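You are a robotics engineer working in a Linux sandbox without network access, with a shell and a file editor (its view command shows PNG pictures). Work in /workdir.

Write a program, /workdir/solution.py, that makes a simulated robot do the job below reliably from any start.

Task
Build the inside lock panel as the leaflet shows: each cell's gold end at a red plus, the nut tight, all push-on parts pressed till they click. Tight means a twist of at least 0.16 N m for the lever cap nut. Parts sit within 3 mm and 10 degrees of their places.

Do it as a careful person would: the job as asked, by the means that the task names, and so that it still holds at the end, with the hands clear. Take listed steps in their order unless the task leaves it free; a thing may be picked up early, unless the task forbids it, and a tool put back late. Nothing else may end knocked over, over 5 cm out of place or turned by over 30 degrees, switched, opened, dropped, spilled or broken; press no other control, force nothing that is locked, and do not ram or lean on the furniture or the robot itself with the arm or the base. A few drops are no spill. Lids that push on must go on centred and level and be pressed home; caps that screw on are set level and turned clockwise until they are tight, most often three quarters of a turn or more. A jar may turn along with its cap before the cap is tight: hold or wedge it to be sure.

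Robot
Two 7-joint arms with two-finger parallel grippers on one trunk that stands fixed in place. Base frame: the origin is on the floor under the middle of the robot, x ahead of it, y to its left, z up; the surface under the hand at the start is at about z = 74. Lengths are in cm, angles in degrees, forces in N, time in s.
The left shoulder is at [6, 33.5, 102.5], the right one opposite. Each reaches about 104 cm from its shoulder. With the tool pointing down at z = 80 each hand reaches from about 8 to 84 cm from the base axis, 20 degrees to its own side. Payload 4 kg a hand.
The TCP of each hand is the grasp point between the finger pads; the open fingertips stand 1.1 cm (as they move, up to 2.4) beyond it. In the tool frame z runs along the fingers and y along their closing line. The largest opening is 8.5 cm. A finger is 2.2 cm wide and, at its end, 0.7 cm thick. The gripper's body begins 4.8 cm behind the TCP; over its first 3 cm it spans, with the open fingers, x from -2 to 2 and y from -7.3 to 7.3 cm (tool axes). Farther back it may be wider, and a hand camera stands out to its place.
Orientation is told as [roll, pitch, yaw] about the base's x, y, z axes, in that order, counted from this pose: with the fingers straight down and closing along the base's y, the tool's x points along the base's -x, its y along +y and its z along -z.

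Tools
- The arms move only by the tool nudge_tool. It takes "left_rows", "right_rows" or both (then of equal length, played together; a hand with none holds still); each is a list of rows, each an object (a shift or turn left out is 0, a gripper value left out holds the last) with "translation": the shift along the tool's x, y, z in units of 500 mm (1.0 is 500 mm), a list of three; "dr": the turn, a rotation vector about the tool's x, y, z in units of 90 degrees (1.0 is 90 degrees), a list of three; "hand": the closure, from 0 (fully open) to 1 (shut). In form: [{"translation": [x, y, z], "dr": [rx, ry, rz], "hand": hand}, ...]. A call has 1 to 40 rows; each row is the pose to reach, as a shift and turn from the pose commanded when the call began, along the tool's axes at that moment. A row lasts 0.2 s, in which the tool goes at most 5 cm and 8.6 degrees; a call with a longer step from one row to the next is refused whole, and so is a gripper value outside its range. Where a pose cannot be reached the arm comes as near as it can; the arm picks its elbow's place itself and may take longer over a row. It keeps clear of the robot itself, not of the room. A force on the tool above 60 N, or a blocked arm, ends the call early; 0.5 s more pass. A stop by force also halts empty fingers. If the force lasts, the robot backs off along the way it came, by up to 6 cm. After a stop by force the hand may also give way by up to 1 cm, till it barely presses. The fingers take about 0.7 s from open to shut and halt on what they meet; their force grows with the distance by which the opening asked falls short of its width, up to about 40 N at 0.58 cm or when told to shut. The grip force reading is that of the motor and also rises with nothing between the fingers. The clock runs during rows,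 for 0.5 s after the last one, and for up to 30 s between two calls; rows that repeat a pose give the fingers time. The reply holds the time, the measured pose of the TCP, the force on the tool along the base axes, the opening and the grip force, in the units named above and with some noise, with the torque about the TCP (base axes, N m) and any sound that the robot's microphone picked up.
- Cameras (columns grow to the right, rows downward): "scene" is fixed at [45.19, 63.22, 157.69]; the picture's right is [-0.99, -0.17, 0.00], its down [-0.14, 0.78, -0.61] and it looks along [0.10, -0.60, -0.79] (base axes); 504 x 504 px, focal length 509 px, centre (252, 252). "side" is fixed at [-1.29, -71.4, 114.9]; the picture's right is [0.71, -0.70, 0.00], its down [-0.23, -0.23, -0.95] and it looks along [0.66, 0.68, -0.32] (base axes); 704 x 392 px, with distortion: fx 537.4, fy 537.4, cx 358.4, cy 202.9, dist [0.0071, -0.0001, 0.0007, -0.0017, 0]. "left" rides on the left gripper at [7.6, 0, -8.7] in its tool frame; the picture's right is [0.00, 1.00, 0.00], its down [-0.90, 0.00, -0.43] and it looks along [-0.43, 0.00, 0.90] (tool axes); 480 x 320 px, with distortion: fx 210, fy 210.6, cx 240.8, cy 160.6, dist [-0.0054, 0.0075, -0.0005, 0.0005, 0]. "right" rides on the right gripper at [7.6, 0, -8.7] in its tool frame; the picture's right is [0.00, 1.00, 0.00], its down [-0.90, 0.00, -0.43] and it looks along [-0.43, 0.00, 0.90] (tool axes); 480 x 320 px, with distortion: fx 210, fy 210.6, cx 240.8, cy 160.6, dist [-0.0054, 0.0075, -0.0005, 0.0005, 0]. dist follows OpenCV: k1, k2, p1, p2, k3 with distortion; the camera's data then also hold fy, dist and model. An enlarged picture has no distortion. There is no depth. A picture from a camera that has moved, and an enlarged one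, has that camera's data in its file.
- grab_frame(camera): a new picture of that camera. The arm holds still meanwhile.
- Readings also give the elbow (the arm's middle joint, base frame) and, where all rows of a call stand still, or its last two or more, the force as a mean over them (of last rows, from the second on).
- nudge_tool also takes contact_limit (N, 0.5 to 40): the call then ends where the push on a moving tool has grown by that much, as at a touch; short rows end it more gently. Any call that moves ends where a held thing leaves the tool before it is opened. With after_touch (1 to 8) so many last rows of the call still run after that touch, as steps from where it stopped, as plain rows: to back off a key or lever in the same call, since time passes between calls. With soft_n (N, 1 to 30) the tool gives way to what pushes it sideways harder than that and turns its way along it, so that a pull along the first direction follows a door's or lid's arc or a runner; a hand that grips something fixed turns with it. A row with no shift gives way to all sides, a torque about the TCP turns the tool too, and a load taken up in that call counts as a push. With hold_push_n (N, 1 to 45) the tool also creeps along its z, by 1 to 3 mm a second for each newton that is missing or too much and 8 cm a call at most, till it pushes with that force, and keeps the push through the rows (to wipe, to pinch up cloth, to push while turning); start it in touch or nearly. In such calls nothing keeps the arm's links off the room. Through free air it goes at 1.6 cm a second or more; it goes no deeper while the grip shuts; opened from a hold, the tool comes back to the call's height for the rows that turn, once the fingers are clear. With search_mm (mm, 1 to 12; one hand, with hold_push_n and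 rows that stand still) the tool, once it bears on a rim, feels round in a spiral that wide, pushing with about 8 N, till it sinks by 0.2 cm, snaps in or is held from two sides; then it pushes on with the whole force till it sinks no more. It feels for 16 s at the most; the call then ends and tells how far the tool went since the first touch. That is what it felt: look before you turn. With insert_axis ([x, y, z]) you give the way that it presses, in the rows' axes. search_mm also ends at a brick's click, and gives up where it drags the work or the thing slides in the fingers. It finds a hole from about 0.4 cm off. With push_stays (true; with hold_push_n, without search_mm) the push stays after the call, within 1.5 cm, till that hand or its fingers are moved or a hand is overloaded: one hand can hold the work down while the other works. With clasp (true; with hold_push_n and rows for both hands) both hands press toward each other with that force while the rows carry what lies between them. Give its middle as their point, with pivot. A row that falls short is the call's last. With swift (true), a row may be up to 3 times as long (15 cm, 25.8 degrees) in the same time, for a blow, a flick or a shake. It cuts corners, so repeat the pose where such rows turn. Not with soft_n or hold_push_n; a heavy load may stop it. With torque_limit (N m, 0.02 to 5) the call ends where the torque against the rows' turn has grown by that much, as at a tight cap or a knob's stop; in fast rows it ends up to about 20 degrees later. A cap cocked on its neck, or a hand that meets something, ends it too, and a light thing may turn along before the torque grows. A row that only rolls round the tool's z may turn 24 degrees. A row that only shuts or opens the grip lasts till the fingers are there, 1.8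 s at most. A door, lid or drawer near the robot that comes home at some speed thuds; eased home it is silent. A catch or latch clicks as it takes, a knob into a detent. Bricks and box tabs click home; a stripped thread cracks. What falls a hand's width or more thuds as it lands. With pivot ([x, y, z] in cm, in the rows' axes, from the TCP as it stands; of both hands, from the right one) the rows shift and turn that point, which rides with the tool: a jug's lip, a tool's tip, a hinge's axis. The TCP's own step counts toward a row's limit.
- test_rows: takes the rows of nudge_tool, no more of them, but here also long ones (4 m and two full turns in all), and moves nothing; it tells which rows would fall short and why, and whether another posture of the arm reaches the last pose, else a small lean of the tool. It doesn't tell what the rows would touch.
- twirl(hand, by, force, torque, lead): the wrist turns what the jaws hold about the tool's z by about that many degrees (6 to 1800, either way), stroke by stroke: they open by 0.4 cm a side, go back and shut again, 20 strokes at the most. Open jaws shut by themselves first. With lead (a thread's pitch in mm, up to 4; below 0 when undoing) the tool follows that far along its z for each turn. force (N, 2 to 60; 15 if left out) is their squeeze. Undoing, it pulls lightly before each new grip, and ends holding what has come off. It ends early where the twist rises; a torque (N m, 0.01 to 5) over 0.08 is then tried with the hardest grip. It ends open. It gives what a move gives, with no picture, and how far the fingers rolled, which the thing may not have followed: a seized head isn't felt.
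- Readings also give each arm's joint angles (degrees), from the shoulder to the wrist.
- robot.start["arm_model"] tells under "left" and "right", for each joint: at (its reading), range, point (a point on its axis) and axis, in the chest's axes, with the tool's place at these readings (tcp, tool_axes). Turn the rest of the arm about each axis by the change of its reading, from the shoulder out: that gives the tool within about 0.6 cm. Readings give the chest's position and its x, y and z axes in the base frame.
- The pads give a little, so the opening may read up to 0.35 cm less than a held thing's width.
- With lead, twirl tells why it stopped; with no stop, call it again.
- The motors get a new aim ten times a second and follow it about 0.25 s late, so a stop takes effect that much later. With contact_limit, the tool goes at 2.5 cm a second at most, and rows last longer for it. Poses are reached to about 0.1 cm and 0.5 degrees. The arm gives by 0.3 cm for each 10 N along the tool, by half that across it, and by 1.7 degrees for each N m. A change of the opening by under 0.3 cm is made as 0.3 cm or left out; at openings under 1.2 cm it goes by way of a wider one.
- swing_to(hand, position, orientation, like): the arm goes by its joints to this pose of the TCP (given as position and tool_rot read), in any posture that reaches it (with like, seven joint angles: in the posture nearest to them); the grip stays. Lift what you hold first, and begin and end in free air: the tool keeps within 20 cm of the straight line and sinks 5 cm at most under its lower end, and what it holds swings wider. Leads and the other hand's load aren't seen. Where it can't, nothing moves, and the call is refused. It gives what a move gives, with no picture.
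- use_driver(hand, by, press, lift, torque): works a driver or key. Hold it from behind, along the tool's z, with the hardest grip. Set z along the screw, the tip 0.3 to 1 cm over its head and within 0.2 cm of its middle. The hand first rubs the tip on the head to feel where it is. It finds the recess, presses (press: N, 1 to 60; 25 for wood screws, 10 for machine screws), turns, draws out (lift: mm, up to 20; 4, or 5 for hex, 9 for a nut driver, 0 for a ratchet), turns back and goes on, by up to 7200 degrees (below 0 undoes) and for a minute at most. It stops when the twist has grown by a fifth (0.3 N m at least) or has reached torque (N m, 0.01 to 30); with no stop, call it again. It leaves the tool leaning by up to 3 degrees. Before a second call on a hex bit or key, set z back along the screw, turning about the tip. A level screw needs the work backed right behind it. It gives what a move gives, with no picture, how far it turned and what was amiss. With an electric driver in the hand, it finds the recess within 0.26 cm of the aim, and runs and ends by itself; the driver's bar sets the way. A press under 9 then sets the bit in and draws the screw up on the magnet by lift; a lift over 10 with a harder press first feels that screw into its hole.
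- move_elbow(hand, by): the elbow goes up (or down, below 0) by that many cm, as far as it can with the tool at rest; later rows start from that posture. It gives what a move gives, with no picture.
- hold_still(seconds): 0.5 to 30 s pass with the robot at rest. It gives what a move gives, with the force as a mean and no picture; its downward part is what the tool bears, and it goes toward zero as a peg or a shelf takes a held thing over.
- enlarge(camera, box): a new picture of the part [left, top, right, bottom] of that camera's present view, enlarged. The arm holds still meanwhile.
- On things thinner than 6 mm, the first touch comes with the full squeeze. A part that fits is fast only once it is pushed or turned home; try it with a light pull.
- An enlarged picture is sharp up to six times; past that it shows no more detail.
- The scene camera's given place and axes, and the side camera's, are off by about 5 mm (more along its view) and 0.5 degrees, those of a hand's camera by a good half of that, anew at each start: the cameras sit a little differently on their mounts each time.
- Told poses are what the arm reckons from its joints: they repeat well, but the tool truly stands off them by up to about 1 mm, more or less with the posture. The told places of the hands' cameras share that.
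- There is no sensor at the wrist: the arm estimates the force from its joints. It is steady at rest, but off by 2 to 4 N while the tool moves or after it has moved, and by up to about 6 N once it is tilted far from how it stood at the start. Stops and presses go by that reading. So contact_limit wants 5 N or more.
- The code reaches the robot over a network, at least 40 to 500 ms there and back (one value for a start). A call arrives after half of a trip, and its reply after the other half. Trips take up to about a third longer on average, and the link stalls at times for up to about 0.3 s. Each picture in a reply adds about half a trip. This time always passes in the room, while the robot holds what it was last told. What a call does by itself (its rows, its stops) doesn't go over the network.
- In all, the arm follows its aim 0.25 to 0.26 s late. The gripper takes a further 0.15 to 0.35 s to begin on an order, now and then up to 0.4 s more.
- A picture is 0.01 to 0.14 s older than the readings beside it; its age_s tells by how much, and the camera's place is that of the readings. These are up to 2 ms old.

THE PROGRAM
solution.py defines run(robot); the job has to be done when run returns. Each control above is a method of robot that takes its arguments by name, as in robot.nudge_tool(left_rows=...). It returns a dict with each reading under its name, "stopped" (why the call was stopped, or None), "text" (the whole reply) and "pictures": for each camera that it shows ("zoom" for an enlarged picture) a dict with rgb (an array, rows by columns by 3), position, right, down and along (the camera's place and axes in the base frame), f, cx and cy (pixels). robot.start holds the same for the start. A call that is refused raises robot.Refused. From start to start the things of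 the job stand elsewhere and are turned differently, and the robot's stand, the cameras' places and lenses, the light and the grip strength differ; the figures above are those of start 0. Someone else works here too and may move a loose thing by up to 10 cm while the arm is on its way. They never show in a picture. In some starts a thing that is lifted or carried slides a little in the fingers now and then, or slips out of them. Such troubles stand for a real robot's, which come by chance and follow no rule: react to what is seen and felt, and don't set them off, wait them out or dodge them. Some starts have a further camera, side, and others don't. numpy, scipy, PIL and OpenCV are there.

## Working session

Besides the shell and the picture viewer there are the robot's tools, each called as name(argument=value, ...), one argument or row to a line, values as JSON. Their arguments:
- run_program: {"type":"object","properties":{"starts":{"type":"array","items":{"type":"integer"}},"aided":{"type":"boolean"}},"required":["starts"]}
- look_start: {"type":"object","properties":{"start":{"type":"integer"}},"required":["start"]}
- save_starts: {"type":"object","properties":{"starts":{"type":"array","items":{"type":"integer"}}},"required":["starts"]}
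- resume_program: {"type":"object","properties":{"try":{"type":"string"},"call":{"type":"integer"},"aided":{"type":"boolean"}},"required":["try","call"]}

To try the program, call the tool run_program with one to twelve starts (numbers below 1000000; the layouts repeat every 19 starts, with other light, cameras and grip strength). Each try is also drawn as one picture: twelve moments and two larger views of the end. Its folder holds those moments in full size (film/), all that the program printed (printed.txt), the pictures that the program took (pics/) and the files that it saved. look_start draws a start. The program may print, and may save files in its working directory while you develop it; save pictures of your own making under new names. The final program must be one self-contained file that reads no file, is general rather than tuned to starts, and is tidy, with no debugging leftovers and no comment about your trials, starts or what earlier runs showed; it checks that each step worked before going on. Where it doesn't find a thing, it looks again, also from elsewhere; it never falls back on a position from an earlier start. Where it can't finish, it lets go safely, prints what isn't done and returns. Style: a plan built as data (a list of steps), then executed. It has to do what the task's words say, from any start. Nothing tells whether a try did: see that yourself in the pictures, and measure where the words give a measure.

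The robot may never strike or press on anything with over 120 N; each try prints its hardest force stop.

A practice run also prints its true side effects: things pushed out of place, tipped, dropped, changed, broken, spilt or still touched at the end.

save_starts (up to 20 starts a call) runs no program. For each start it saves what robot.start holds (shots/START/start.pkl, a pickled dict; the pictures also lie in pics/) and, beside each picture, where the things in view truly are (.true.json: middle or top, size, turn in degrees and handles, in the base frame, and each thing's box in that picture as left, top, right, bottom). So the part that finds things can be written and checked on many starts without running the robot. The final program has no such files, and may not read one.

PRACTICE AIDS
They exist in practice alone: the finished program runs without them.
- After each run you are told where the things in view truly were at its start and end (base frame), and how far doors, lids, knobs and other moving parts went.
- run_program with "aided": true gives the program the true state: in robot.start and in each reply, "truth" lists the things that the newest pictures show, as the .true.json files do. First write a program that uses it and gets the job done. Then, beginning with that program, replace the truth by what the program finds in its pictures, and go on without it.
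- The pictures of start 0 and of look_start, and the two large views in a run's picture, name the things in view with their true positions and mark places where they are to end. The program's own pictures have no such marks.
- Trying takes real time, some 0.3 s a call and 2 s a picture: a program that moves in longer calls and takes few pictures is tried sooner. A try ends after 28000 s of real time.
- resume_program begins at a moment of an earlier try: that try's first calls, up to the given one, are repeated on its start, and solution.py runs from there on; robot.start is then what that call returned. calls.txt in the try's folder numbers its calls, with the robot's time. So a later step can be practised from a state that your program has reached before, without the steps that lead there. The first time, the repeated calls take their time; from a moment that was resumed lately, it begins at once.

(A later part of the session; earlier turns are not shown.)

```bash
cd /workdir; sed -n 1,235p src/g_work.py
```

```text
# ---------------------------------------------------------------- moving about and finding things

WORK_AREA = shift(54, 0, TABLE_HEIGHT)  # The middle of what both hands reach; the panel is looked for round it.


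def yaws_from(first):
    return sorted(range(0, 360, 30), key=lambda yaw: abs(wrap(yaw - first)))


class Bench:
    """The arms, and what they have seen of the table."""

    def __init__(self, robot):
        self.link = Link(robot)
        self.arms = [Arm(self.link, "right"), Arm(self.link, "left")]
        self.panel = self.shell = WORK_AREA
        self.table = Table(WORK_AREA)
        self.polarity, self.aim, self.noted = [], None, None

    def travel(self, arm, goal):
        """Go to the goal by the lowest way that clears everything, with the other arm out of the way."""
        self.aim = arm, goal
        for other in self.arms:
            if other is not arm and distance(other.pose, other.rest) > 2:
                self.cross(other, other.rest)
        self.cross(arm, goal)

    def cross(self, arm, goal):
        points = hand_points(arm.opening)
        if arm.load:
            points = np.vstack([points, apply(arm.load.pose, lattice(*arm.load.kind.shape.box, 2))])
        for height in self.table.level + np.arange(6, 40, 2):
            start, end = arm.raised(arm.pose, height), arm.raised(goal, height)
            if self.table.clears(points, arm.arc(start, end)):
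                break
        stopped = distance(arm.pose, start) > 0.1 and arm.move(start, 2.5)
        stopped = stopped or arm.swing(end)
        stopped = stopped or distance(end, goal) > 0.1 and arm.move(goal, 2.0, contact_limit=12)
        if stopped:
            raise Trouble(f"the {arm.name} hand was stopped on its way: {stopped}")

    def nearer_arm(self, point):
        return self.arms[bool(point[1] > self.panel[1, 3])]

    def hover(self, arm, target, span, yaws=None, lean=(0.0, 0.0, 0.0)):
        """Bring the arm's camera `span` from the target; False if no pose for that is free and within reach."""
        for T in arm.viewpoints(target, span, yaws or yaws_from(arm.yaw), lean):
            if self.table.clears(hand_points(arm.opening), [T]):
                self.travel(arm, T)
                return True
        return False

    def read_polarity(self, panel, view):
        """On which side of each slot its red plus is."""
        chart = Chart(panel @ shift(y=np.mean(SLOTS), z=SIGN_Z - CHART_HEIGHT), (3, 5), 12)
        chart.add(view)
        _, _, sizes, middles = cv2.connectedComponentsWithStats((likeness("red", chart.colour) > 0.5).astype(np.uint8))
        signs = [(row, col) for (col, row), size in zip(middles[1:], sizes[1:, 4]) if size > 0.2 * chart.scale ** 2]
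        return [1 if col > chart.half[0] else -1 for _, col in sorted(signs, reverse=True)]

    def find_panel(self):
        """Find the board, and by the plus signs which end has the cell bay."""
        chart = Chart(WORK_AREA, (32, 40), 4)
        for arm in self.arms:
            for y in (-18, 2):
                if self.hover(arm, apply(WORK_AREA, (0, arm.side * y, 0)), 44, [arm.side * 90]):
                    chart.add(arm.picture([30, 0, 450, 280]))
            _, board = chart.best_match(BOARD, chart.slant < np.inf)
            for panel in sorted(BOARD.twins(board), key=lambda T: -T[1, 1]):
                self.table = Table(panel)
                bay = apply(panel, (0, BAY, 3))
                if self.hover(arm, bay, 24, [arm.side * yaw for yaw in (90, 75, 105)]):
                    polarity = self.read_polarity(panel, arm.look(bay, 7))
                    if len(polarity) == len(SLOTS):
                        self.panel, self.polarity = panel, polarity
                        return
        raise Trouble("the panel was not found")

    def calibrate(self, arm):
        """Look at the panel from several sides; gives its pose as this arm has it, and sets the camera's mount."""
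        for y in (9, 7.5, 10.5):
            views = []
            for end, yaw, lean in ((-1, 90, 0), (1, 90, 22), (1, 180, 0), (-1, 180, -22), (-1, 270, 0), (1, 270, 22)):
                target = apply(self.panel, (0, end * y, 3))
                yaws = [arm.side * (yaw + k) for k in (0, -15, 15)]
                if self.hover(arm, target, 24, yaws, np.cross(Z, arm.outward(target)) * lean * arm.side):
                    views.append(arm.look(apply(self.panel, rectangle(4, 7, 3, y=end * y)), 0.2))
            if len(views) >= 4:
                panel, mount, shares = calibrate(panel_shape(self.polarity), self.panel, views)
                if sorted(shares)[1] > 0.55:
                    arm.mount = mount
                    return panel
        raise Trouble(f"the {arm.name} camera did not see the panel well enough")

    def draw_in(self, view):
        view.blockers += self.table.blockers
        self.table.add(view, fresh=True)

    def survey(self, arm):
        """Chart this arm's half of the table."""
        for x, y in ((-11, 50), (-11, 30), (-11, 10), (11, 10), (11, 30), (11, 50)):
            if self.hover(arm, apply(self.table.frame, (x, arm.side * y, 0)), 38, [arm.side * 90]):
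                self.draw_in(arm.picture([100, 0, 380, 187]))

    def prepare(self):
        right, left = self.arms
        for arm in self.arms:
            arm.move(arm.raised(arm.pose, TABLE_HEIGHT + 30))
        self.find_panel()
        self.panel = self.shell = self.calibrate(right)
        self.table = Table(self.panel)
        self.survey(right)
        left.offset = (self.panel - self.calibrate(left))[:3, 3]
        self.survey(left)
        self.table.find_borders()

    def look_round(self, point):
        """Chart anew what lies round this point."""
        spot = np.array([point[0], point[1], self.table.level])
        for arm in sorted(self.arms, key=lambda arm: arm is not self.nearer_arm(spot)):
            if self.hover(arm, spot, 34):
                self.draw_in(arm.look(spot, 16))
                return

    def close_look(self, arm, spot, part):
        view = arm.look(spot, part.shape.size / 2 + 3.5)
        view.blockers += self.table.blockers
        return view

    def step_aside(self, arm, spot, way):
        """Move the hand for a second view of the spot, along this way if that does; tells whether it has."""
        asides = [shift(*step) @ arm.pose for step in (9 * way, -9 * way, 8 * X, -8 * X, 8 * Y, -8 * Y)]
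        asides = [P for P in asides if arm.ease(P) > 0 and self.table.clears(hand_points(arm.opening), [P])]
        asides.sort(key=lambda P: hidden(spot + circle(1.0, 0.0), apply(P, EYE), self.table.blockers).sum())
        return bool(asides) and not arm.move(asides[0])

    def examine(self, kinds, spot):
        """Which of these kinds lies at the spot and in what pose, from two close views; None if none does."""
        arm = self.nearer_arm(spot)
        looked_before = self.table.at(self.table.hope, spot) < 1
        if not self.hover(arm, spot, 24, yaws_from(arm.yaw + 100 * looked_before)):
            return None
        views = [self.close_look(arm, spot, kinds[0])]
        self.table.add(views[0], fresh=True)
        seen = {kind: recognise(kind, views[0], spot) for kind in kinds}
        found = [(kind, T) for kind, (T, share) in seen.items()
                 if share >= kind.sure and self.table.bears(kind.shape, T)]
        if not found:
            return None
        kind, T = found[0]
        middle = apply(T, kind.shape.middle)
        if self.step_aside(arm, middle, turn(Z, heading(T[:3, 0]) + 90)[:3, 0]):
            views.append(self.close_look(arm, middle, kinds[0]))
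            found = [(kind, P) for kind, T in found for P, share in [triangulate(kind, T, views)]
                     if share > (0.65 if seen[kind][1] > 0.95 else 0.8) * kind.sure]
        return likeliest(found, views, kinds[0])

    def overview(self, arm):
        """A chart of the top of the panel, which this arm always takes from the same place."""
        chart = Overview(self.panel)
        if self.hover(arm, apply(self.panel, 3.5 * Z), 30, (180, 165, 195, 0)):
            chart.add(arm.look(apply(self.panel, rectangle(6, 19, 3.5))))
        return chart

    def note_panel(self, arm):
        self.noted = arm, self.overview(arm)

    def study(self, part, arm, spot, eye, yaws=None):
        """How and where a part lies that may lean on something and was seen at a spot from an eye; else None.

        A module that stands outside its socket counts as fallen: only flat does it show clearly where its contacts are.
        """
        if not self.hover(arm, spot, 22, yaws):
            return None
        views = [self.close_look(arm, spot, part)]
        if not self.step_aside(arm, spot, turn(Z, 45)[:3, 0]):
            return None
        views.append(self.close_look(arm, spot, part))
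        found = [(kind, *locate(kind, spot, eye, views, self.table)) for kind in [part] + part.fallen]
        found = likeliest([(kind, T) for kind, T, share in found if share > 0.4], views, part)
        if found and found[0] is MODULE:
            T = found[1]
            if T[2, 2] > 0.7 and distance(T, self.shell @ shift(0, SOCKET, 1.6)) > 0.8:
                return MODULE.fallen[0], T
        return found

    def find_on_panel(self, part):
        """Look for the part at the place where the panel has changed since it was last noted."""
        arm, earlier = self.noted
        spot = self.overview(arm).newcomer(earlier, part.shape.size)
        return None if spot is None else self.study(part, arm, spot, apply(arm.pose, EYE), (180, 165, 195, 0))

    def find_askew(self, part):
        """Look for the part at the place where something has newly turned up on the table."""
        spot = self.table.largest_patch(self.table.new_things(), part.shape.size)
        return None if spot is None else self.study(part, self.nearer_arm(spot), spot + 1.3 * Z, spot + 30 * Z)

    def scan(self, part):
        """How and where a part lies, by close looks at the likeliest few places of the table; None if at none of them.

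        Where a thing has newly turned up, it may have fallen over.
        """
        table = self.table
        for _ in range(4):
            news = table.news()
            matches = [(*table.best_match(part, table.hope * (0.6 + news)), part)]
            if news.max() > 0.5:
                matches += [(*table.best_match(kind, table.hope * 1.6 * news), kind) for kind in part.fallen]
            _, T, kind = max(matches, key=lambda match: match[0])
            spot = np.array([*apply(T, kind.shape.middle)[:2], table.level])
            found = self.examine([part] + part.fallen if table.at(news, spot) > 0.5 else [part], spot)
            table.hope[table.near(spot, 1.8)] *= 0.5 if found else 0.2
            if found:
                table.others &= ~table.footprint(found[0].shape, found[1], 1.0)
                return found
            self.look_round(spot)
        return None

    def find_on_table(self, part):
        found = self.scan(part)
        if not found:
            for arm in self.arms:
                self.survey(arm)
        return found or self.scan(part)


# ---------------------------------------------------------------- handling parts

NUT_TORQUE = 0.3


class Builder(Bench):
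    def __init__(self, robot):
```

```bash
cd /workdir; sed -n 235,502p src/g_work.py; cat src/h_plan.py
```

```text
    def __init__(self, robot):
        super().__init__(robot)
        self.fitted, self.busy, self.off_table, self.misses = [], None, False, 0

    def confirm(self, arm, kind, T):
        """The pose of the part under the hand, which must still be there."""
        T, share = measure(kind, T, arm.look(apply(T, kind.shape.corners), 1.2))
        if share < (0.55 if self.table.on_panel(kind, T) else 0.75) * kind.sure:
            raise Trouble(f"the {kind.name} is not where it was seen")
        return T

    def grasp(self, arm, hold, kind, T):
        arm.grip(hold.opening)
        self.travel(arm, shift(z=7) @ T @ hold.tool)
        T = self.confirm(arm, kind, T)
        arm.settle(shift(z=LOOSE_HEIGHT) @ T @ hold.tool)
        arm.move(T @ hold.tool, 0.4, contact_limit=7)
        T = self.confirm(arm, kind, T)
        if distance(arm.pose, T @ hold.tool) > (0.35 if hold.fits else 0.6):
            raise Trouble(f"the fingers did not get round the {kind.name}")
        arm.grip(0)
        if arm.opening < 0.3 or abs(arm.opening - hold.width) > (hold.width if hold.rough else 0.25):
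            raise Trouble(f"the fingers did not close on the {kind.name}")
        seen, meant = inverse(arm.pose) @ T, inverse(hold.tool)
        x, _, z = apply(seen, kind.shape.middle) - apply(meant, kind.shape.middle)
        arm.load = Load(kind, hold, shift(x, 0, z) @ meant)
        self.off_table, self.misses = True, 0
        self.table.erase(kind, T)

    def feel_load(self, arm):
        if abs(arm.opening - arm.load.hold.width) > 0.3:
            raise Trouble(f"the {arm.load.kind.name} has slipped from the fingers")

    def inspect(self, arm):
        """Measure how the part sits in the fingers."""
        self.feel_load(arm)
        load = arm.load
        kind, T = load.kind, arm.pose @ load.pose
        view = arm.look(apply(T, kind.shape.corners), 0.8)
        T, share = measure_held(kind, T, view, arm.pose @ shift(z=tip_length(arm.opening) - 0.4))
        if share < 0.7 * kind.sure:
            raise Trouble(f"the {kind.name} has shifted in the fingers")
        load.pose = inverse(arm.pose) @ T

    def release(self, arm, room):
        arm.grip(arm.load.hold.width + room)
        arm.load = None

    def set_down(self, arm, T):
        """Leave the part in this pose on the table."""
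        self.travel(arm, shift(z=3) @ T @ inverse(arm.load.pose))
        self.inspect(arm)
        goal = T @ inverse(arm.load.pose)
        arm.settle(shift(z=0.8) @ goal)
        arm.move(shift(z=-0.05) @ goal, 0.12, contact_limit=6)
        self.release(arm, 1.1)
        self.off_table = False
        arm.move(shift(z=5) @ arm.pose, 1.0)

    def align(self, arm, step):
        """Measure the shell by the marks round a seat, as it has some play on its board."""
        marks = panel_shape(self.polarity).marks + [BAY_LEDGE]
        marks += [apply(done.seat, mark) for done in self.fitted for mark in done.kind.shape.marks]
        x, y, _ = step.seat[:3, 3]
        view = arm.look(apply(self.shell, rectangle(3, 9.5, 3.5, x, y)), 0.3)
        view.blockers += [(self.shell @ done.seat, *np.subtract(done.kind.shape.box, 0.05 * Z)) for done in self.fitted]
        view.blockers.append((arm.pose @ arm.load.pose, *np.add(step.kind.shape.box, [[-0.1], [0.1]])))
        self.shell = refine(Shape(marks=marks), self.shell, [view], (0.1, 0.1, 0, 0, 0, 0.15), self.shell @ shift(x, y))

    def insert(self, arm, step):
        """Lower the part onto its seat."""
        self.travel(arm, shift(z=step.clear + 2.5) @ self.panel @ step.seat @ inverse(arm.load.pose))
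        for attempt in range(3):
            self.inspect(arm)
            self.align(arm, step)
            goal = self.shell @ step.seat @ inverse(arm.load.pose)
            arm.move(shift(z=step.clear) @ goal, 0.8, contact_limit=8)
            if arm.pose[2, 3] - goal[2, 3] < step.clear + 0.3:
                arm.settle(shift(z=step.clear) @ goal)
                arm.move(shift(z=step.rides - 0.1) @ goal, 0.15, contact_limit=6)
            if arm.pose[2, 3] - goal[2, 3] > step.rides + 0.25 or (step.finish == "screw" and attempt):
                arm.push(10, search_mm=3)
            self.feel_load(arm)
            on = arm.pose[2, 3] - goal[2, 3] < step.rides + 0.25 or self.link.clicked
            if on and step.finish != "screw":
                return
            if on:
                arm.push(5)
                arm.move(about((arm.pose @ arm.load.pose)[:3, 3], turn(Z, -50)) @ arm.pose)
            if self.holds_fast(arm):
                return
            arm.move(shift(z=goal[2, 3] + step.clear + 2.5 - arm.pose[2, 3]) @ arm.pose, 0.8)
        raise Trouble(f"the {step.kind.name} does not go onto its seat")

    def holds_fast(self, arm):
        """Whether the held part stays on its seat against a light pull. If not, it is left just off the seat."""
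        low = arm.pose[2, 3]
        for _ in range(14):
            arm.move(shift(z=0.15) @ arm.pose)
            if arm.reading("force")[2] < -5:
                arm.push(3)
                return True
            if arm.pose[2, 3] - low > 0.6:
                break
        return False

    def touch(self, arm, step):
        """Set the shut fingertips on the part; gives the pose that they have when it is home."""
        top = apply(self.shell @ step.seat, (0, 0, step.kind.shape.box[1][2]))
        home = tool_pose(top + tip_length(0) * Z, arm.yaw)
        arm.move(shift(z=step.rides + 1.2) @ home, 0.8)
        arm.grip(0)
        arm.settle(shift(z=step.rides + 0.8) @ home)
        arm.move(shift(z=-0.4) @ home, 0.15, contact_limit=6)
        return home

    def press(self, arm, step):
        """Press the part home with the fingertips, harder step by step."""
        home = self.touch(arm, step)
        for _ in range(20):
            arm.move(shift(z=-0.17) @ arm.pose, 0.1)
            force, height = arm.reading("force")[2], arm.pose[2, 3] - home[2, 3]
            if force > (18 if self.link.clicked else 28 if step.finish == "push" and height < 0.1 else 49):
                break
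        arm.move(shift(z=5) @ arm.pose, 1.0)
        if abs(height) > 0.25 or (step.finish == "click" and not self.link.clicked):
            raise Trouble(f"the {step.kind.name} did not go home")

    def screw(self, arm, step):
        """Turn the nut on till a second try at the full twist hardly moves it, and feel that it is down."""
        self.release(arm, step.room)
        middle = apply(self.shell @ step.seat, (0, 0, 0.55 + tip_length(NUT.grip[0])))
        for _ in range(7):
            arm.move(tool_pose(middle, arm.yaw), 0.2, contact_limit=8)
            reply = self.link.call("twirl", hand=arm.name, by=900, force=20, lead=1.0, torque=NUT_TORQUE)
            tight = "torque asked" in (reply["stopped"] or "") and abs(reply["fingers rolled"]) < 25
            if tight or arm.opening < NUT.grip[0] - 0.5:
                break
        home = self.touch(arm, step)
        height = arm.pose[2, 3] - home[2, 3]
        arm.move(shift(z=4) @ arm.pose, 1.0)
        if not tight or abs(height) > 0.3:
            raise Trouble("the nut did not come tight")

    def on_seat(self, step, kind, T):
        """Whether a thing is this step's part, lying the right way round on its seat."""
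        seat = self.shell @ step.seat
        x, y, z = (T - seat)[:3, 3]
        lined_up = any(angle(P[:3, 0], seat[:3, 0]) < 25 for P in kind.twins(T))
        return kind is step.kind and lined_up and np.hypot(x, y) < 0.7 and abs(z) < 1.5

    def fetch(self, step, kind, T, failed):
        """Get the part into a hand that can fit it, standing it up first if it has fallen over; gives that arm."""
        for _ in range(10):
            arm, hold, T, goal, last = Route(self.table, self.arms, kind, T, failed).first_leg(self.panel @ step.seat)
            self.busy = arm
            self.grasp(arm, hold, kind, T)
            if self.on_seat(step, kind, T) and self.holds_fast(arm):
                arm.load.fast = True
                return arm
            arm.move(shift(z=3) @ arm.pose, 1.0)
            if hold.rough:
                raise Trouble(f"the {kind.name} lay awkwardly, and is put down elsewhere")
            self.inspect(arm)
            if last and kind is step.kind:
                return arm
            self.set_down(arm, goal)
            T = goal
            if last:
                self.recover(failed)
                self.table.hope[self.table.near(goal[:3, 3], 0.6 * kind.shape.size + 1)] = 3
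                kind, T = self.find(step.kind)
                if kind is not step.kind and T[:2, 2] @ goal[:2, 2] < -0.5:  # Its two ends look much alike.
                    T = about(apply(T, kind.shape.middle), turn(Z, 180)) @ T
        raise Trouble(f"no way was found to take the {step.kind.name} to its seat")

    def finish(self, arm, step):
        if step.finish == "screw":
            return self.screw(arm, step)
        if step.finish != "push":
            arm.push(12 if step.finish == "click" else 8)
        self.release(arm, step.room)
        if step.finish == "lay":
            arm.move(shift(z=5) @ arm.pose, 1.0)
        else:
            self.press(arm, step)

    def let_go(self, arm, failed):
        """Put down what the hand still holds, and lift it clear; gives the place that it was at."""
        if arm.load:
            arm.grip(0)
        if arm.load and arm.opening > 0.3 and not arm.load.fast:
            kind, hold = arm.load.kind, arm.load.hold
            goal = Route(self.table, [arm], kind, arm.pose @ arm.load.pose, failed).way_down(arm, hold) @ hold.tool
            self.travel(arm, shift(z=4) @ goal)
            arm.move(shift(z=-0.1) @ goal, 0.2, contact_limit=6)
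            self.off_table = False
        arm.load = None
        arm.grip(min(arm.opening + 1.0, FULL_OPENING))
        place = arm.pose[:3, 3]
        arm.move(arm.raised(arm.pose, place[2] + 5), 1.0)
        return place

    def recover(self, failed):
        """Free the hand that was at work, and look at the place where it left the part."""
        if self.busy:
            place = self.let_go(self.busy, failed)
            self.busy = None
            self.look_round(place)

    def attempt(self, step, kind, T, failed):
        """Fit the part from where it lies. A cell that has fallen into its slot is too low to grip, and is pressed."""
        if kind is CELL and self.on_seat(step, kind, T):
            poses = [(arm, self.shell @ step.seat @ hold.tool)
                     for arm in self.arms for hold in holds_of(kind) if hold.fits]
            arm, pose = max(poses, key=lambda option: option[0].ease(option[1]))
            self.travel(arm, shift(z=5) @ pose)
            return self.press(arm, step)
        arm = self.fetch(step, kind, T, failed)
        if not arm.load.fast:
            self.link.clicked = False
            self.insert(arm, step)
        self.finish(arm, step)

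    def find(self, part):
        """How and where a part lies. One that has left the hand unseen may be on the panel.

        The table comes first, so that the work is left alone where possible, though one cell there could pass for
        another. While the part keeps eluding the fingers, the ways of looking take turns at being first.
        """
        ways = [self.find_on_table] + [self.find_on_panel] * self.off_table + [self.find_askew]
        first = max(self.misses - 1, 0) // 2 % len(ways)
        for way in [self.find_on_panel] * (self.off_table and part is CELL) + ways[first:] + ways[:first]:
            found = way(part)
            if found:
                return found
        raise Trouble(f"the {part.name} was not found")

    def fit(self, step):
        """Carry out one step of the plan, and after a mishap look for the part and try again."""
        failed, self.off_table, self.misses = [], False, 0
        self.table.take_stock()
        self.note_panel(self.aim[0])
        for _ in range(12):
            try:
                self.recover(failed)
                self.attempt(step, *self.find(step.kind), failed)
                self.fitted.append(step)
                self.table.enter(step.kind.shape, self.shell @ step.seat)
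                self.busy = None
                return
            except Trouble as trouble:
                print(f"Trouble: {trouble}.")
                failed.append(self.aim)
                self.misses += 1
        raise Trouble(f"the {step.kind.name} could not be fitted")

    def withdraw(self):
        """Put down whatever is still held, and take both hands away."""
        for arm in sorted(self.arms, key=lambda arm: arm is not self.busy):
            for _ in range(3):
                try:
                    if arm is self.busy:
                        self.let_go(arm, [self.aim])
                    self.cross(arm, arm.rest)
                    break
                except Trouble as trouble:
                    print(f"Trouble in taking the {arm.name} hand away: {trouble}.")


# ---------------------------------------------------------------- the plan

@dataclass(eq=False)
class Step:
    """Fitting one part.

    seat: where it ends, in the panel's frame.
    clear: the height over the seat down to which it touches nothing.
    rides: the height over the seat at which it first comes to rest.
    finish: "lay" it on, "push" it home, press it till it gives a "click", or "screw" it tight.
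    room: by how much the fingers may open there.
    """
    kind: Kind
    seat: np.ndarray
    clear: float
    rides: float
    finish: str
    room: float = 1.0


def make_plan(polarity):
    """The leaflet's steps in their order."""
    cells = [Step(CELL, shift(0, y, 2.58) @ turn(Z, 90 - 90 * side), 1.7, 0.95, "push", 0.4)
             for y, side in zip(SLOTS, polarity)]
    return [
        Step(MODULE, shift(0, SOCKET, 1.33), 1.5, 0.5, "click", 0.6),
        *cells,
        Step(COVER, shift(0, BAY, 3.2), 1.3, 0.15, "click"),
        Step(LARGE_RING, shift(0, SPINDLE, 3.5), 1.6, 0.0, "lay"),
        Step(MEDIUM_RING, shift(0, BLADE, 3.5), 1.8, 0.0, "lay"),
        Step(SMALL_RING, shift(0, PIN, 3.5), 1.8, 0.0, "lay"),
        Step(LENS, shift(0, LAMP, 3.5), 1.1, 0.1, "click"),
        Step(BUTTON, shift(0, PIN, 4.3), 1.2, 0.1, "click"),
        Step(TURN_PIECE, shift(0, BLADE, 4.3), 1.2, 0.15, "click"),
        Step(LEVER, shift(0, SPINDLE, 4.3), 4.2, 0.05, "lay"),
        Step(NUT, shift(0, SPINDLE, 6.7), 1.9, 0.62, "screw"),
    ]


def run(robot):
    builder = Builder(robot)
    try:
        builder.prepare()
        for step in make_plan(builder.polarity):
            builder.fit(step)
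    except Trouble as trouble:
        left = make_plan(builder.polarity or [1] * len(SLOTS))[len(builder.fitted):]
        print(f"Stopped, as {trouble}. Not fitted: {', '.join(step.kind.name for step in left)}.")
    builder.withdraw()
```

```bash
cd /workdir; cat cv149.py; echo ------; cat m161c.py; echo ------; cat src/c_fit.py; ls | head -100
```

```text
from dev import *
import json
np.set_printoptions(precision=2,suppress=True)
def V(run,n,mount=np.eye(4),w=5.8):
    j=json.load(open(f'runs/{run}/pics/{n:03d}_zoom.json')); j['rgb']=cv2.imread(f'runs/{run}/pics/{n:03d}_zoom.png')[...,::-1]
    v=View(j,mount); v.tool=v.told@inverse(CAMERA); v.blockers=[(v.tool,*b) for b in finger_boxes(w)]; return v
run='047_start149'
ns=sorted(int(os.path.basename(f).split('_')[0]) for f in glob.glob(f'runs/{run}/pics/*_zoom.png'))
pan=shift(54,-5,74); cal=[n for n in ns if 8<n<24]; print(cal)
pan,mount,sh=calibrate(panel_shape([-1,1,-1,1]),pan,[V(run,n,w=8.5) for n in cal[-7:-1]]); print(pan[:3,3],np.round(sh,2),mount[:3,3],rotvec(mount))
ribs=Shape(marks=COVER.shape.marks); h=holds_of(COVER)[0]; ims=[]
for seq in ((437,442,457,475),(514,518)):
  load=inverse(h.tool)
  for n in seq:
    v=V(run,n,mount); pads=v.tool@shift(z=tip_length(5.8)-0.4); T=v.tool@load
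    seeds=search(COVER.shape,[T],v,0.5,pads[:3,:2].T); T=refine(COVER.shape,T,[v],(0.3,0.3,0.05,0.5,2,3),pads,seeds); load=inverse(v.tool)@T
    D=load@h.tool; best=None
    for pitch in (-6,-3,0,3,6):
        R=pads@turn(Y,pitch)@inverse(pads)@v.tool@inverse(h.tool); R=search(ribs,[R],v,0.6,pads[:3,:2].T)[0]
        for _ in range(2): R=refine(ribs,R,[v],(0.5,0.5,0.1,0.5,6,3),pads)
        a=agreement(ribs,R,[v])
        if best is None or a>best[0]: best=(a,R)
    E=inverse(v.tool)@best[1]@h.tool
    print(n,'as program',round(agreement(COVER.shape,T,[v]),2),D[:3,3],rotvec(D),'| ribs',round(best[0],2),E[:3,3],rotvec(E))
    ims.append(label(draw(v,COVER.shape,T),n))
grid(ims,3,sc=0.8)
------
exec(open('cv149.py').read().split("run='047")[0])
run='050_start161'
ns=sorted(int(os.path.basename(f).split('_')[0]) for f in glob.glob(f'runs/{run}/pics/*_zoom.png'))
print(ns[:14]); cal=[n for n in ns if 8<n<24]
pan,mount,sh=calibrate(panel_shape([-1,1,-1,1]),shift(44,10,74),[V(run,n,w=8.5) for n in cal[-7:-1]]); print(pan[:3,3],np.round(sh,2))
k=MODULE.fallen[0]; a,b=V(run,137,mount,8.5),V(run,139,mount,8.5)
ray=a.pose[:3,:3]@np.r_[((np.array(a.rgb.shape[1::-1])/2-a.centre)/a.f),1]; spot=a.eye+ray*(74-a.eye[2])/ray[2]
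T,s=recognise(k,a,spot); print(s); T,s=triangulate(k,T,[a,b]); print(s,T[:3,3]); ims=[]
for n in (143,148):
    v=V(run,n,mount,2.1); P,s=measure(k,T,v); print(n,s,agreement(k.shape,P,[v]),'colour',colours_agree(k,P,v),'module probes',colours_agree(MODULE,P,v),colours_agree(MODULE,P@turn(Z,180),v))
    im=draw(v,k.shape,P)
    for q in v.project(apply(P,k.probes['blue'])): cv2.circle(im,tuple(np.round(q).astype(int)),2,(0,255,255),-1)
    ims.append(im); T=P
grid(ims,2,sc=1.3)
------

# ---------------------------------------------------------------- fitting shapes to pictures

def hidden(points, eye, blockers):
    """Which points these boxes (pose, low, high) hide from the eye."""
    hides = np.zeros(np.shape(points)[:-1], bool)
    for T, low, high in blockers:
        start = apply(inverse(T), eye)
        ray = apply(inverse(T), points) - start
        ray[np.abs(ray) < 1e-9] = 1e-9
        a, b = (np.asarray(low) - start) / ray, (np.asarray(high) - start) / ray
        enter, leave = np.minimum(a, b).max(-1), np.maximum(a, b).min(-1)
        hides |= (enter <= leave) & (enter <= 1.0) & (leave >= 0.0)
    return hides


class View:
    """An undistorted picture with its camera, and the boxes that hide things in it."""

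    def __init__(self, picture, mount, blockers=(), offset=0.0):
        axes = np.stack([picture["right"], picture["down"], picture["along"]], 1)
        self.told = shift(*np.add(picture["position"], offset))
        self.told[:3, :3] = Rotation.from_matrix(axes).as_matrix()
        self.pose = self.told @ mount
        self.f = picture["f"]
        self.centre = np.array([picture["cx"], picture["cy"]]) - 0.5
        self.rgb = np.ascontiguousarray(picture["rgb"]).astype(np.float32)
        self.soft = cv2.GaussianBlur(self.rgb, (0, 0), 0.9)
        self.blockers = list(blockers)

    @cached_property
    def table_colour(self):
        """The colour of the light blue table top in this picture."""
        pixels = self.rgb[::4, ::4].reshape(-1, 3) + 1.0
        red, green, blue = np.log(pixels).T
        plain = (green > np.log(50)) & (blue - green < 0.4) & (blue - green > -0.1) & (green - red < 0.55)
        if plain.sum() < 50:
            return np.median(pixels, axis=0)
        blueness = (blue - red)[plain]
        return np.median(pixels[plain][blueness > np.percentile(blueness, 88) - 0.12], axis=0)

    @property
    def eye(self):
        return self.pose[:3, 3]

    def project(self, points, pose=None):
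        local = apply(inverse(self.pose if pose is None else pose), points)
        return self.centre + self.f * local[..., :2] / np.maximum(local[..., 2:], 1e-3)

    def scale(self, point):
        """Pixels for each cm at this point."""
        return self.f / max(apply(inverse(self.pose), point)[2], 1e-3)

    def colours(self, uv):
        uv = np.asarray(uv, np.float32)
        return cv2.remap(self.soft, uv[..., 0], uv[..., 1], cv2.INTER_LINEAR, borderMode=cv2.BORDER_REPLICATE)

    def shows(self, points, border=3):
        uv = self.project(points)
        inside = np.all((uv >= border) & (uv < np.array(self.rgb.shape[1::-1]) - border - 1), axis=-1)
        return inside & ~hidden(points, self.eye, self.blockers)


def along_loop(loop, step):
    """Evenly spaced points on a closed polygon, and its direction at them."""
    edges = np.roll(loop, -1, 0) - loop
    lengths = np.linalg.norm(edges, axis=1) + 1e-9
    ends = np.cumsum(lengths)
    n = max(8, int(ends[-1] / step))
    s = (np.arange(n) + 0.5) * ends[-1] / n
    i = np.searchsorted(ends, s)
    directions = edges[i] / lengths[i, None]
    return loop[i] + directions * (s - ends[i] + lengths[i])[:, None], directions


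def edges_of(shape, T, view):
    """The shape's visible edge points: in its own frame, in the picture, and their normals there."""
    step = 5.0 / view.scale(T[:3, 3])
    eye = apply(inverse(T), view.eye)
    hulls, samples = [], []
    for solid in shape.solids:
        uv = view.project(apply(T, solid)).astype(np.float32)
        order = cv2.convexHull(uv, returnPoints=False).ravel()
        hulls.append(uv[order])
        samples.append(along_loop(solid[order], step))
    for i, (points, directions) in enumerate(samples):
        uv = view.project(apply(T, points))
        outer = np.ones(len(points), bool)
        for hull in hulls[:i] + hulls[i + 1:]:
            side = np.roll(hull, -1, 0) - hull
            to = uv[:, None] - hull
            outer &= np.any(side[:, 0] * to[..., 1] - side[:, 1] * to[..., 0] < 0, axis=1)
        samples[i] = points[outer], directions[outer]
    for mark in shape.marks:
        if angle(np.cross(mark, np.roll(mark, -1, 0)).sum(0), eye - mark[0]) < 80:
            samples.append(along_loop(mark, step))
    points = np.vstack([np.zeros((0, 3))] + [p for p, _ in samples])
    directions = np.vstack([np.zeros((0, 3))] + [d for _, d in samples])
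    seen = view.shows(apply(T, points))
    points, directions = points[seen], directions[seen]
    uv = view.project(apply(T, points))
    tangent = view.project(apply(T, points + 0.01 * directions)) - uv
    tangent /= np.linalg.norm(tangent, axis=1, keepdims=True) + 1e-12
    return points, uv, tangent[:, ::-1] * (1, -1)


def match_edges(shape, T, view, reach):
    """For each edge point, the picture's best edge within `reach` pixels along the normal."""
    points, uv, normals = edges_of(shape, T, view)
    if not len(points):
        return points, uv, normals, np.zeros(0), np.zeros(0)
    s = np.arange(-reach - 1.5, reach + 1.6, 0.5)
    profile = view.colours(uv[:, None] + s[:, None] * normals[:, None])
    slope = np.linalg.norm(profile[:, 4:] - profile[:, :-4], axis=2) / 2
    s = s[2:-2]
    peak = (slope[:, 1:-1] >= slope[:, :-2]) & (slope[:, 1:-1] > slope[:, 2:])
    worth = peak * np.sqrt(slope[:, 1:-1]) * np.exp(-0.5 * (s[1:-1] / (0.8 * reach)) ** 2)
    i, rows = worth.argmax(1) + 1, np.arange(len(points))
    before, top, after = slope[rows, i - 1], slope[rows, i], slope[rows, i + 1]
    offset = s[i] + 0.25 * np.clip((before - after) / np.minimum(before - 2 * top + after, -1e-6), -1, 1)
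    weight = peak[rows, i - 1] * np.clip((top - 2.5) / 8.0, 0.0, 1.0)
    return points, uv + offset[:, None] * normals, normals, weight, offset


def confirmed(shape, T, views):
    """For each visible edge point of the shape, whether its picture has an edge there."""
    good = []
    for view in views:
        *_, weight, offset = match_edges(shape, T, view, 3.0)
        good.append((weight > 0.2) & (np.abs(offset) < max(1.2, 0.03 * view.scale(T[:3, 3]))))
    return np.concatenate(good)


def agreement(shape, T, views):
    good = confirmed(shape, T, views)
    return float(good.sum() / max(len(good), 25))


def adjust(shape, views, arrange, spread, seeds=None):
    """The values v, each near 0 within its spread, for which the poses arrange(v, view) fit the pictures best."""
    spread = np.asarray(spread, float)
    free, v = np.flatnonzero(spread), np.zeros(len(spread))
    for round_, reach in enumerate((6, 6, 4, 3, 2.5, 2.5)):
        normal_matrix = np.diag(1.0 / spread[free] ** 2)
        gradient = -v[free] / spread[free] ** 2
        for i, view in enumerate(views):
            now = arrange(v, view)
            near = seeds[i] if seeds and round_ == 0 else now
            points, found, normals, weight, offset = match_edges(shape, near, view, reach)
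            base = view.project(apply(now, points))
            moved = [view.project(apply(arrange(v + 0.01 * np.eye(len(v))[k], view), points)) for k in free]
            J = np.stack([((m - base) * normals).sum(1) / 0.01 for m in moved], 1)
            weight = weight / (1.0 + (offset / (0.45 * reach)) ** 2) ** 2 / 4.0
            normal_matrix += J.T @ (J * weight[:, None])
            gradient += J.T @ (weight * ((found - base) * normals).sum(1))
        v[free] += np.linalg.solve(normal_matrix, gradient)
    return v


def refine(shape, T, views, spread, frame=None, seeds=None):
    """Fit the pose to the pictures' edges. `spread` is the doubt in the six freedoms of `frame`."""
    frame = shift(*T[:3, 3]) if frame is None else frame
    local = inverse(frame) @ T
    return frame @ twist(adjust(shape, views, lambda v, _: frame @ twist(v) @ local, spread, seeds)) @ local


def calibrate(shape, T, views):
    """From views of a fixed thing: its pose, how the camera sits off its told place, and how well each view agrees.

    A single view may mislead, so every three views make a proposal, and the one that most views confirm is refined.
    """
    def arrange(v, view):
        return view.pose @ inverse(view.told @ twist(v[6:])) @ T @ twist(v[:6])

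    def fit(seeded):
        some, seeds = zip(*seeded)
        return adjust(shape, some, arrange, (1, 1, 1, 0.1, 0.1, 2) + (0.4,) * 6, seeds)

    def shares(v):
        return [agreement(shape, arrange(v, view), [view]) for view in views]

    guesses = [shift(z=z) @ about(T[:3, 3], turn(Z, yaw)) @ T for z in (-0.8, 0, 0.8) for yaw in (-2, 0, 2)]
    seeded = [(view, search(shape, guesses, view, 1.5)[0]) for view in views]
    v = max(map(fit, itertools.combinations(seeded, 3)), key=lambda v: sum(shares(v)))
    v = fit((view, arrange(v, view)) for view in views)
    return T @ twist(v[:6]), twist(v[6:]), shares(v)


def edge_maps(view, shrink):
    """Edge strength for twelve directions, in a shrunken picture."""
    small = cv2.resize(view.soft, None, fx=1 / shrink, fy=1 / shrink, interpolation=cv2.INTER_AREA)
    gx, gy = cv2.Sobel(small, -1, 1, 0) / 8, cv2.Sobel(small, -1, 0, 1) / 8
    size = np.sqrt((gx ** 2 + gy ** 2).sum(2)) + 1e-6
    maps = []
    for a in (np.arange(12) * np.pi / 12).tolist():
        across = np.linalg.norm(gx * math.cos(a) + gy * math.sin(a), axis=2)
        maps.append((across / size) ** 6 * size / (size + 10.0))
    return np.array(maps)


def direction_bins(normals):
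    return np.round(np.arctan2(normals[:, 1], normals[:, 0]) * 12 / np.pi).astype(int) % 12


def slid_sum(maps, uv, reach):
    """The sum of each map at its spot, for all shifts of the spots by up to reach = (columns, rows)."""
    size = 2 * np.asarray(reach) + 1
    total = np.zeros(size[::-1], np.float32)
    for values, corner in zip(maps, np.round(uv).astype(int) - reach):
        low, high = np.maximum(corner, 0), np.minimum(corner + size, values.shape[::-1])
        if np.all(high > low):
            (a, b), (c, d) = low - corner, high - corner
            total[b:d, a:c] += values[low[1]:high[1], low[0]:high[0]]
    return total


def search(shape, guesses, view, span, axes=(X, Y)):
    """Slide each guess by up to `span` along two axes; the poses, best first."""
    maps = edge_maps(view, 2)
    r = int(np.ceil(span * view.scale(guesses[0][:3, 3]) / 2))
    results = []
    for T in guesses:
        points, uv, normals = edges_of(shape, T, view)
        if len(points) < 8:
            results.append((0.0, T))
            continue
        score = slid_sum([maps[b] for b in direction_bins(normals)], uv / 2 - 0.25, (r, r))
        row, col = np.unravel_index(score.argmax(), score.shape)
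        middle = apply(T, points.mean(0))
        J = np.stack([view.project(middle + a * 0.1) - view.project(middle) for a in axes], 1) / 0.1
        step = np.linalg.solve(J, 2 * np.array([col - r, row - r])) @ np.array(axes)
        results.append((score.max() / (len(points) + 20), shift(*step) @ T))
    return [T for _, T in sorted(results, key=lambda result: -result[0])]
__pycache__
ba0.py
ba1.py
be0.py
c7.py
c8.py
cal.pkl
cal1.py
cal2.py
calv.pkl
cand0.py
ch0.py
chv.py
col0.py
collect.py
cv149.py
debug.py
dev.py
dims.py
e_ins.py
e_mod.py
ed.py
ev.pkl
ev0.py
ev1.py
ev2.py
ev_res.pkl
exp.py
exp2.py
exp3.py
exp4.py
exp5.py
exp6.py
fal0.py
fr0.py
harness.py
hv.py
inj.py
ins0.py
ins1.py
ins10.py
ins11.py
ins12.py
ins2.py
ins3.py
ins4.py
ins5.py
ins5_0.pkl
ins5_1.pkl
ins6.py
ins7.py
ins7_0.pkl
ins7_1.pkl
ins8.py
ins9.py
insv.pkl
la.pkl
la0.py
la1.py
la2.py
la3.py
la4.py
la5.py
la_a.pkl
la_base.pkl
la_new.pkl
la_new.txt
la_old.pkl
la_old.txt
lay0.py
lg.sh
lib0.py
lib1.py
lo.py
lv.pkl
lv0.py
lv1.py
m161.py
m161b.py
m161c.py
m161d.py
mk.sh
mont.py
n1.py
n2.py
n3.py
n4.py
nc.py
nc2.py
nc3.py
nc4.py
nc5.py
nc6.py
nc7.py
nc8.py
nut0.py
ov.py
pan.json
pan0.py
pan1.py
```

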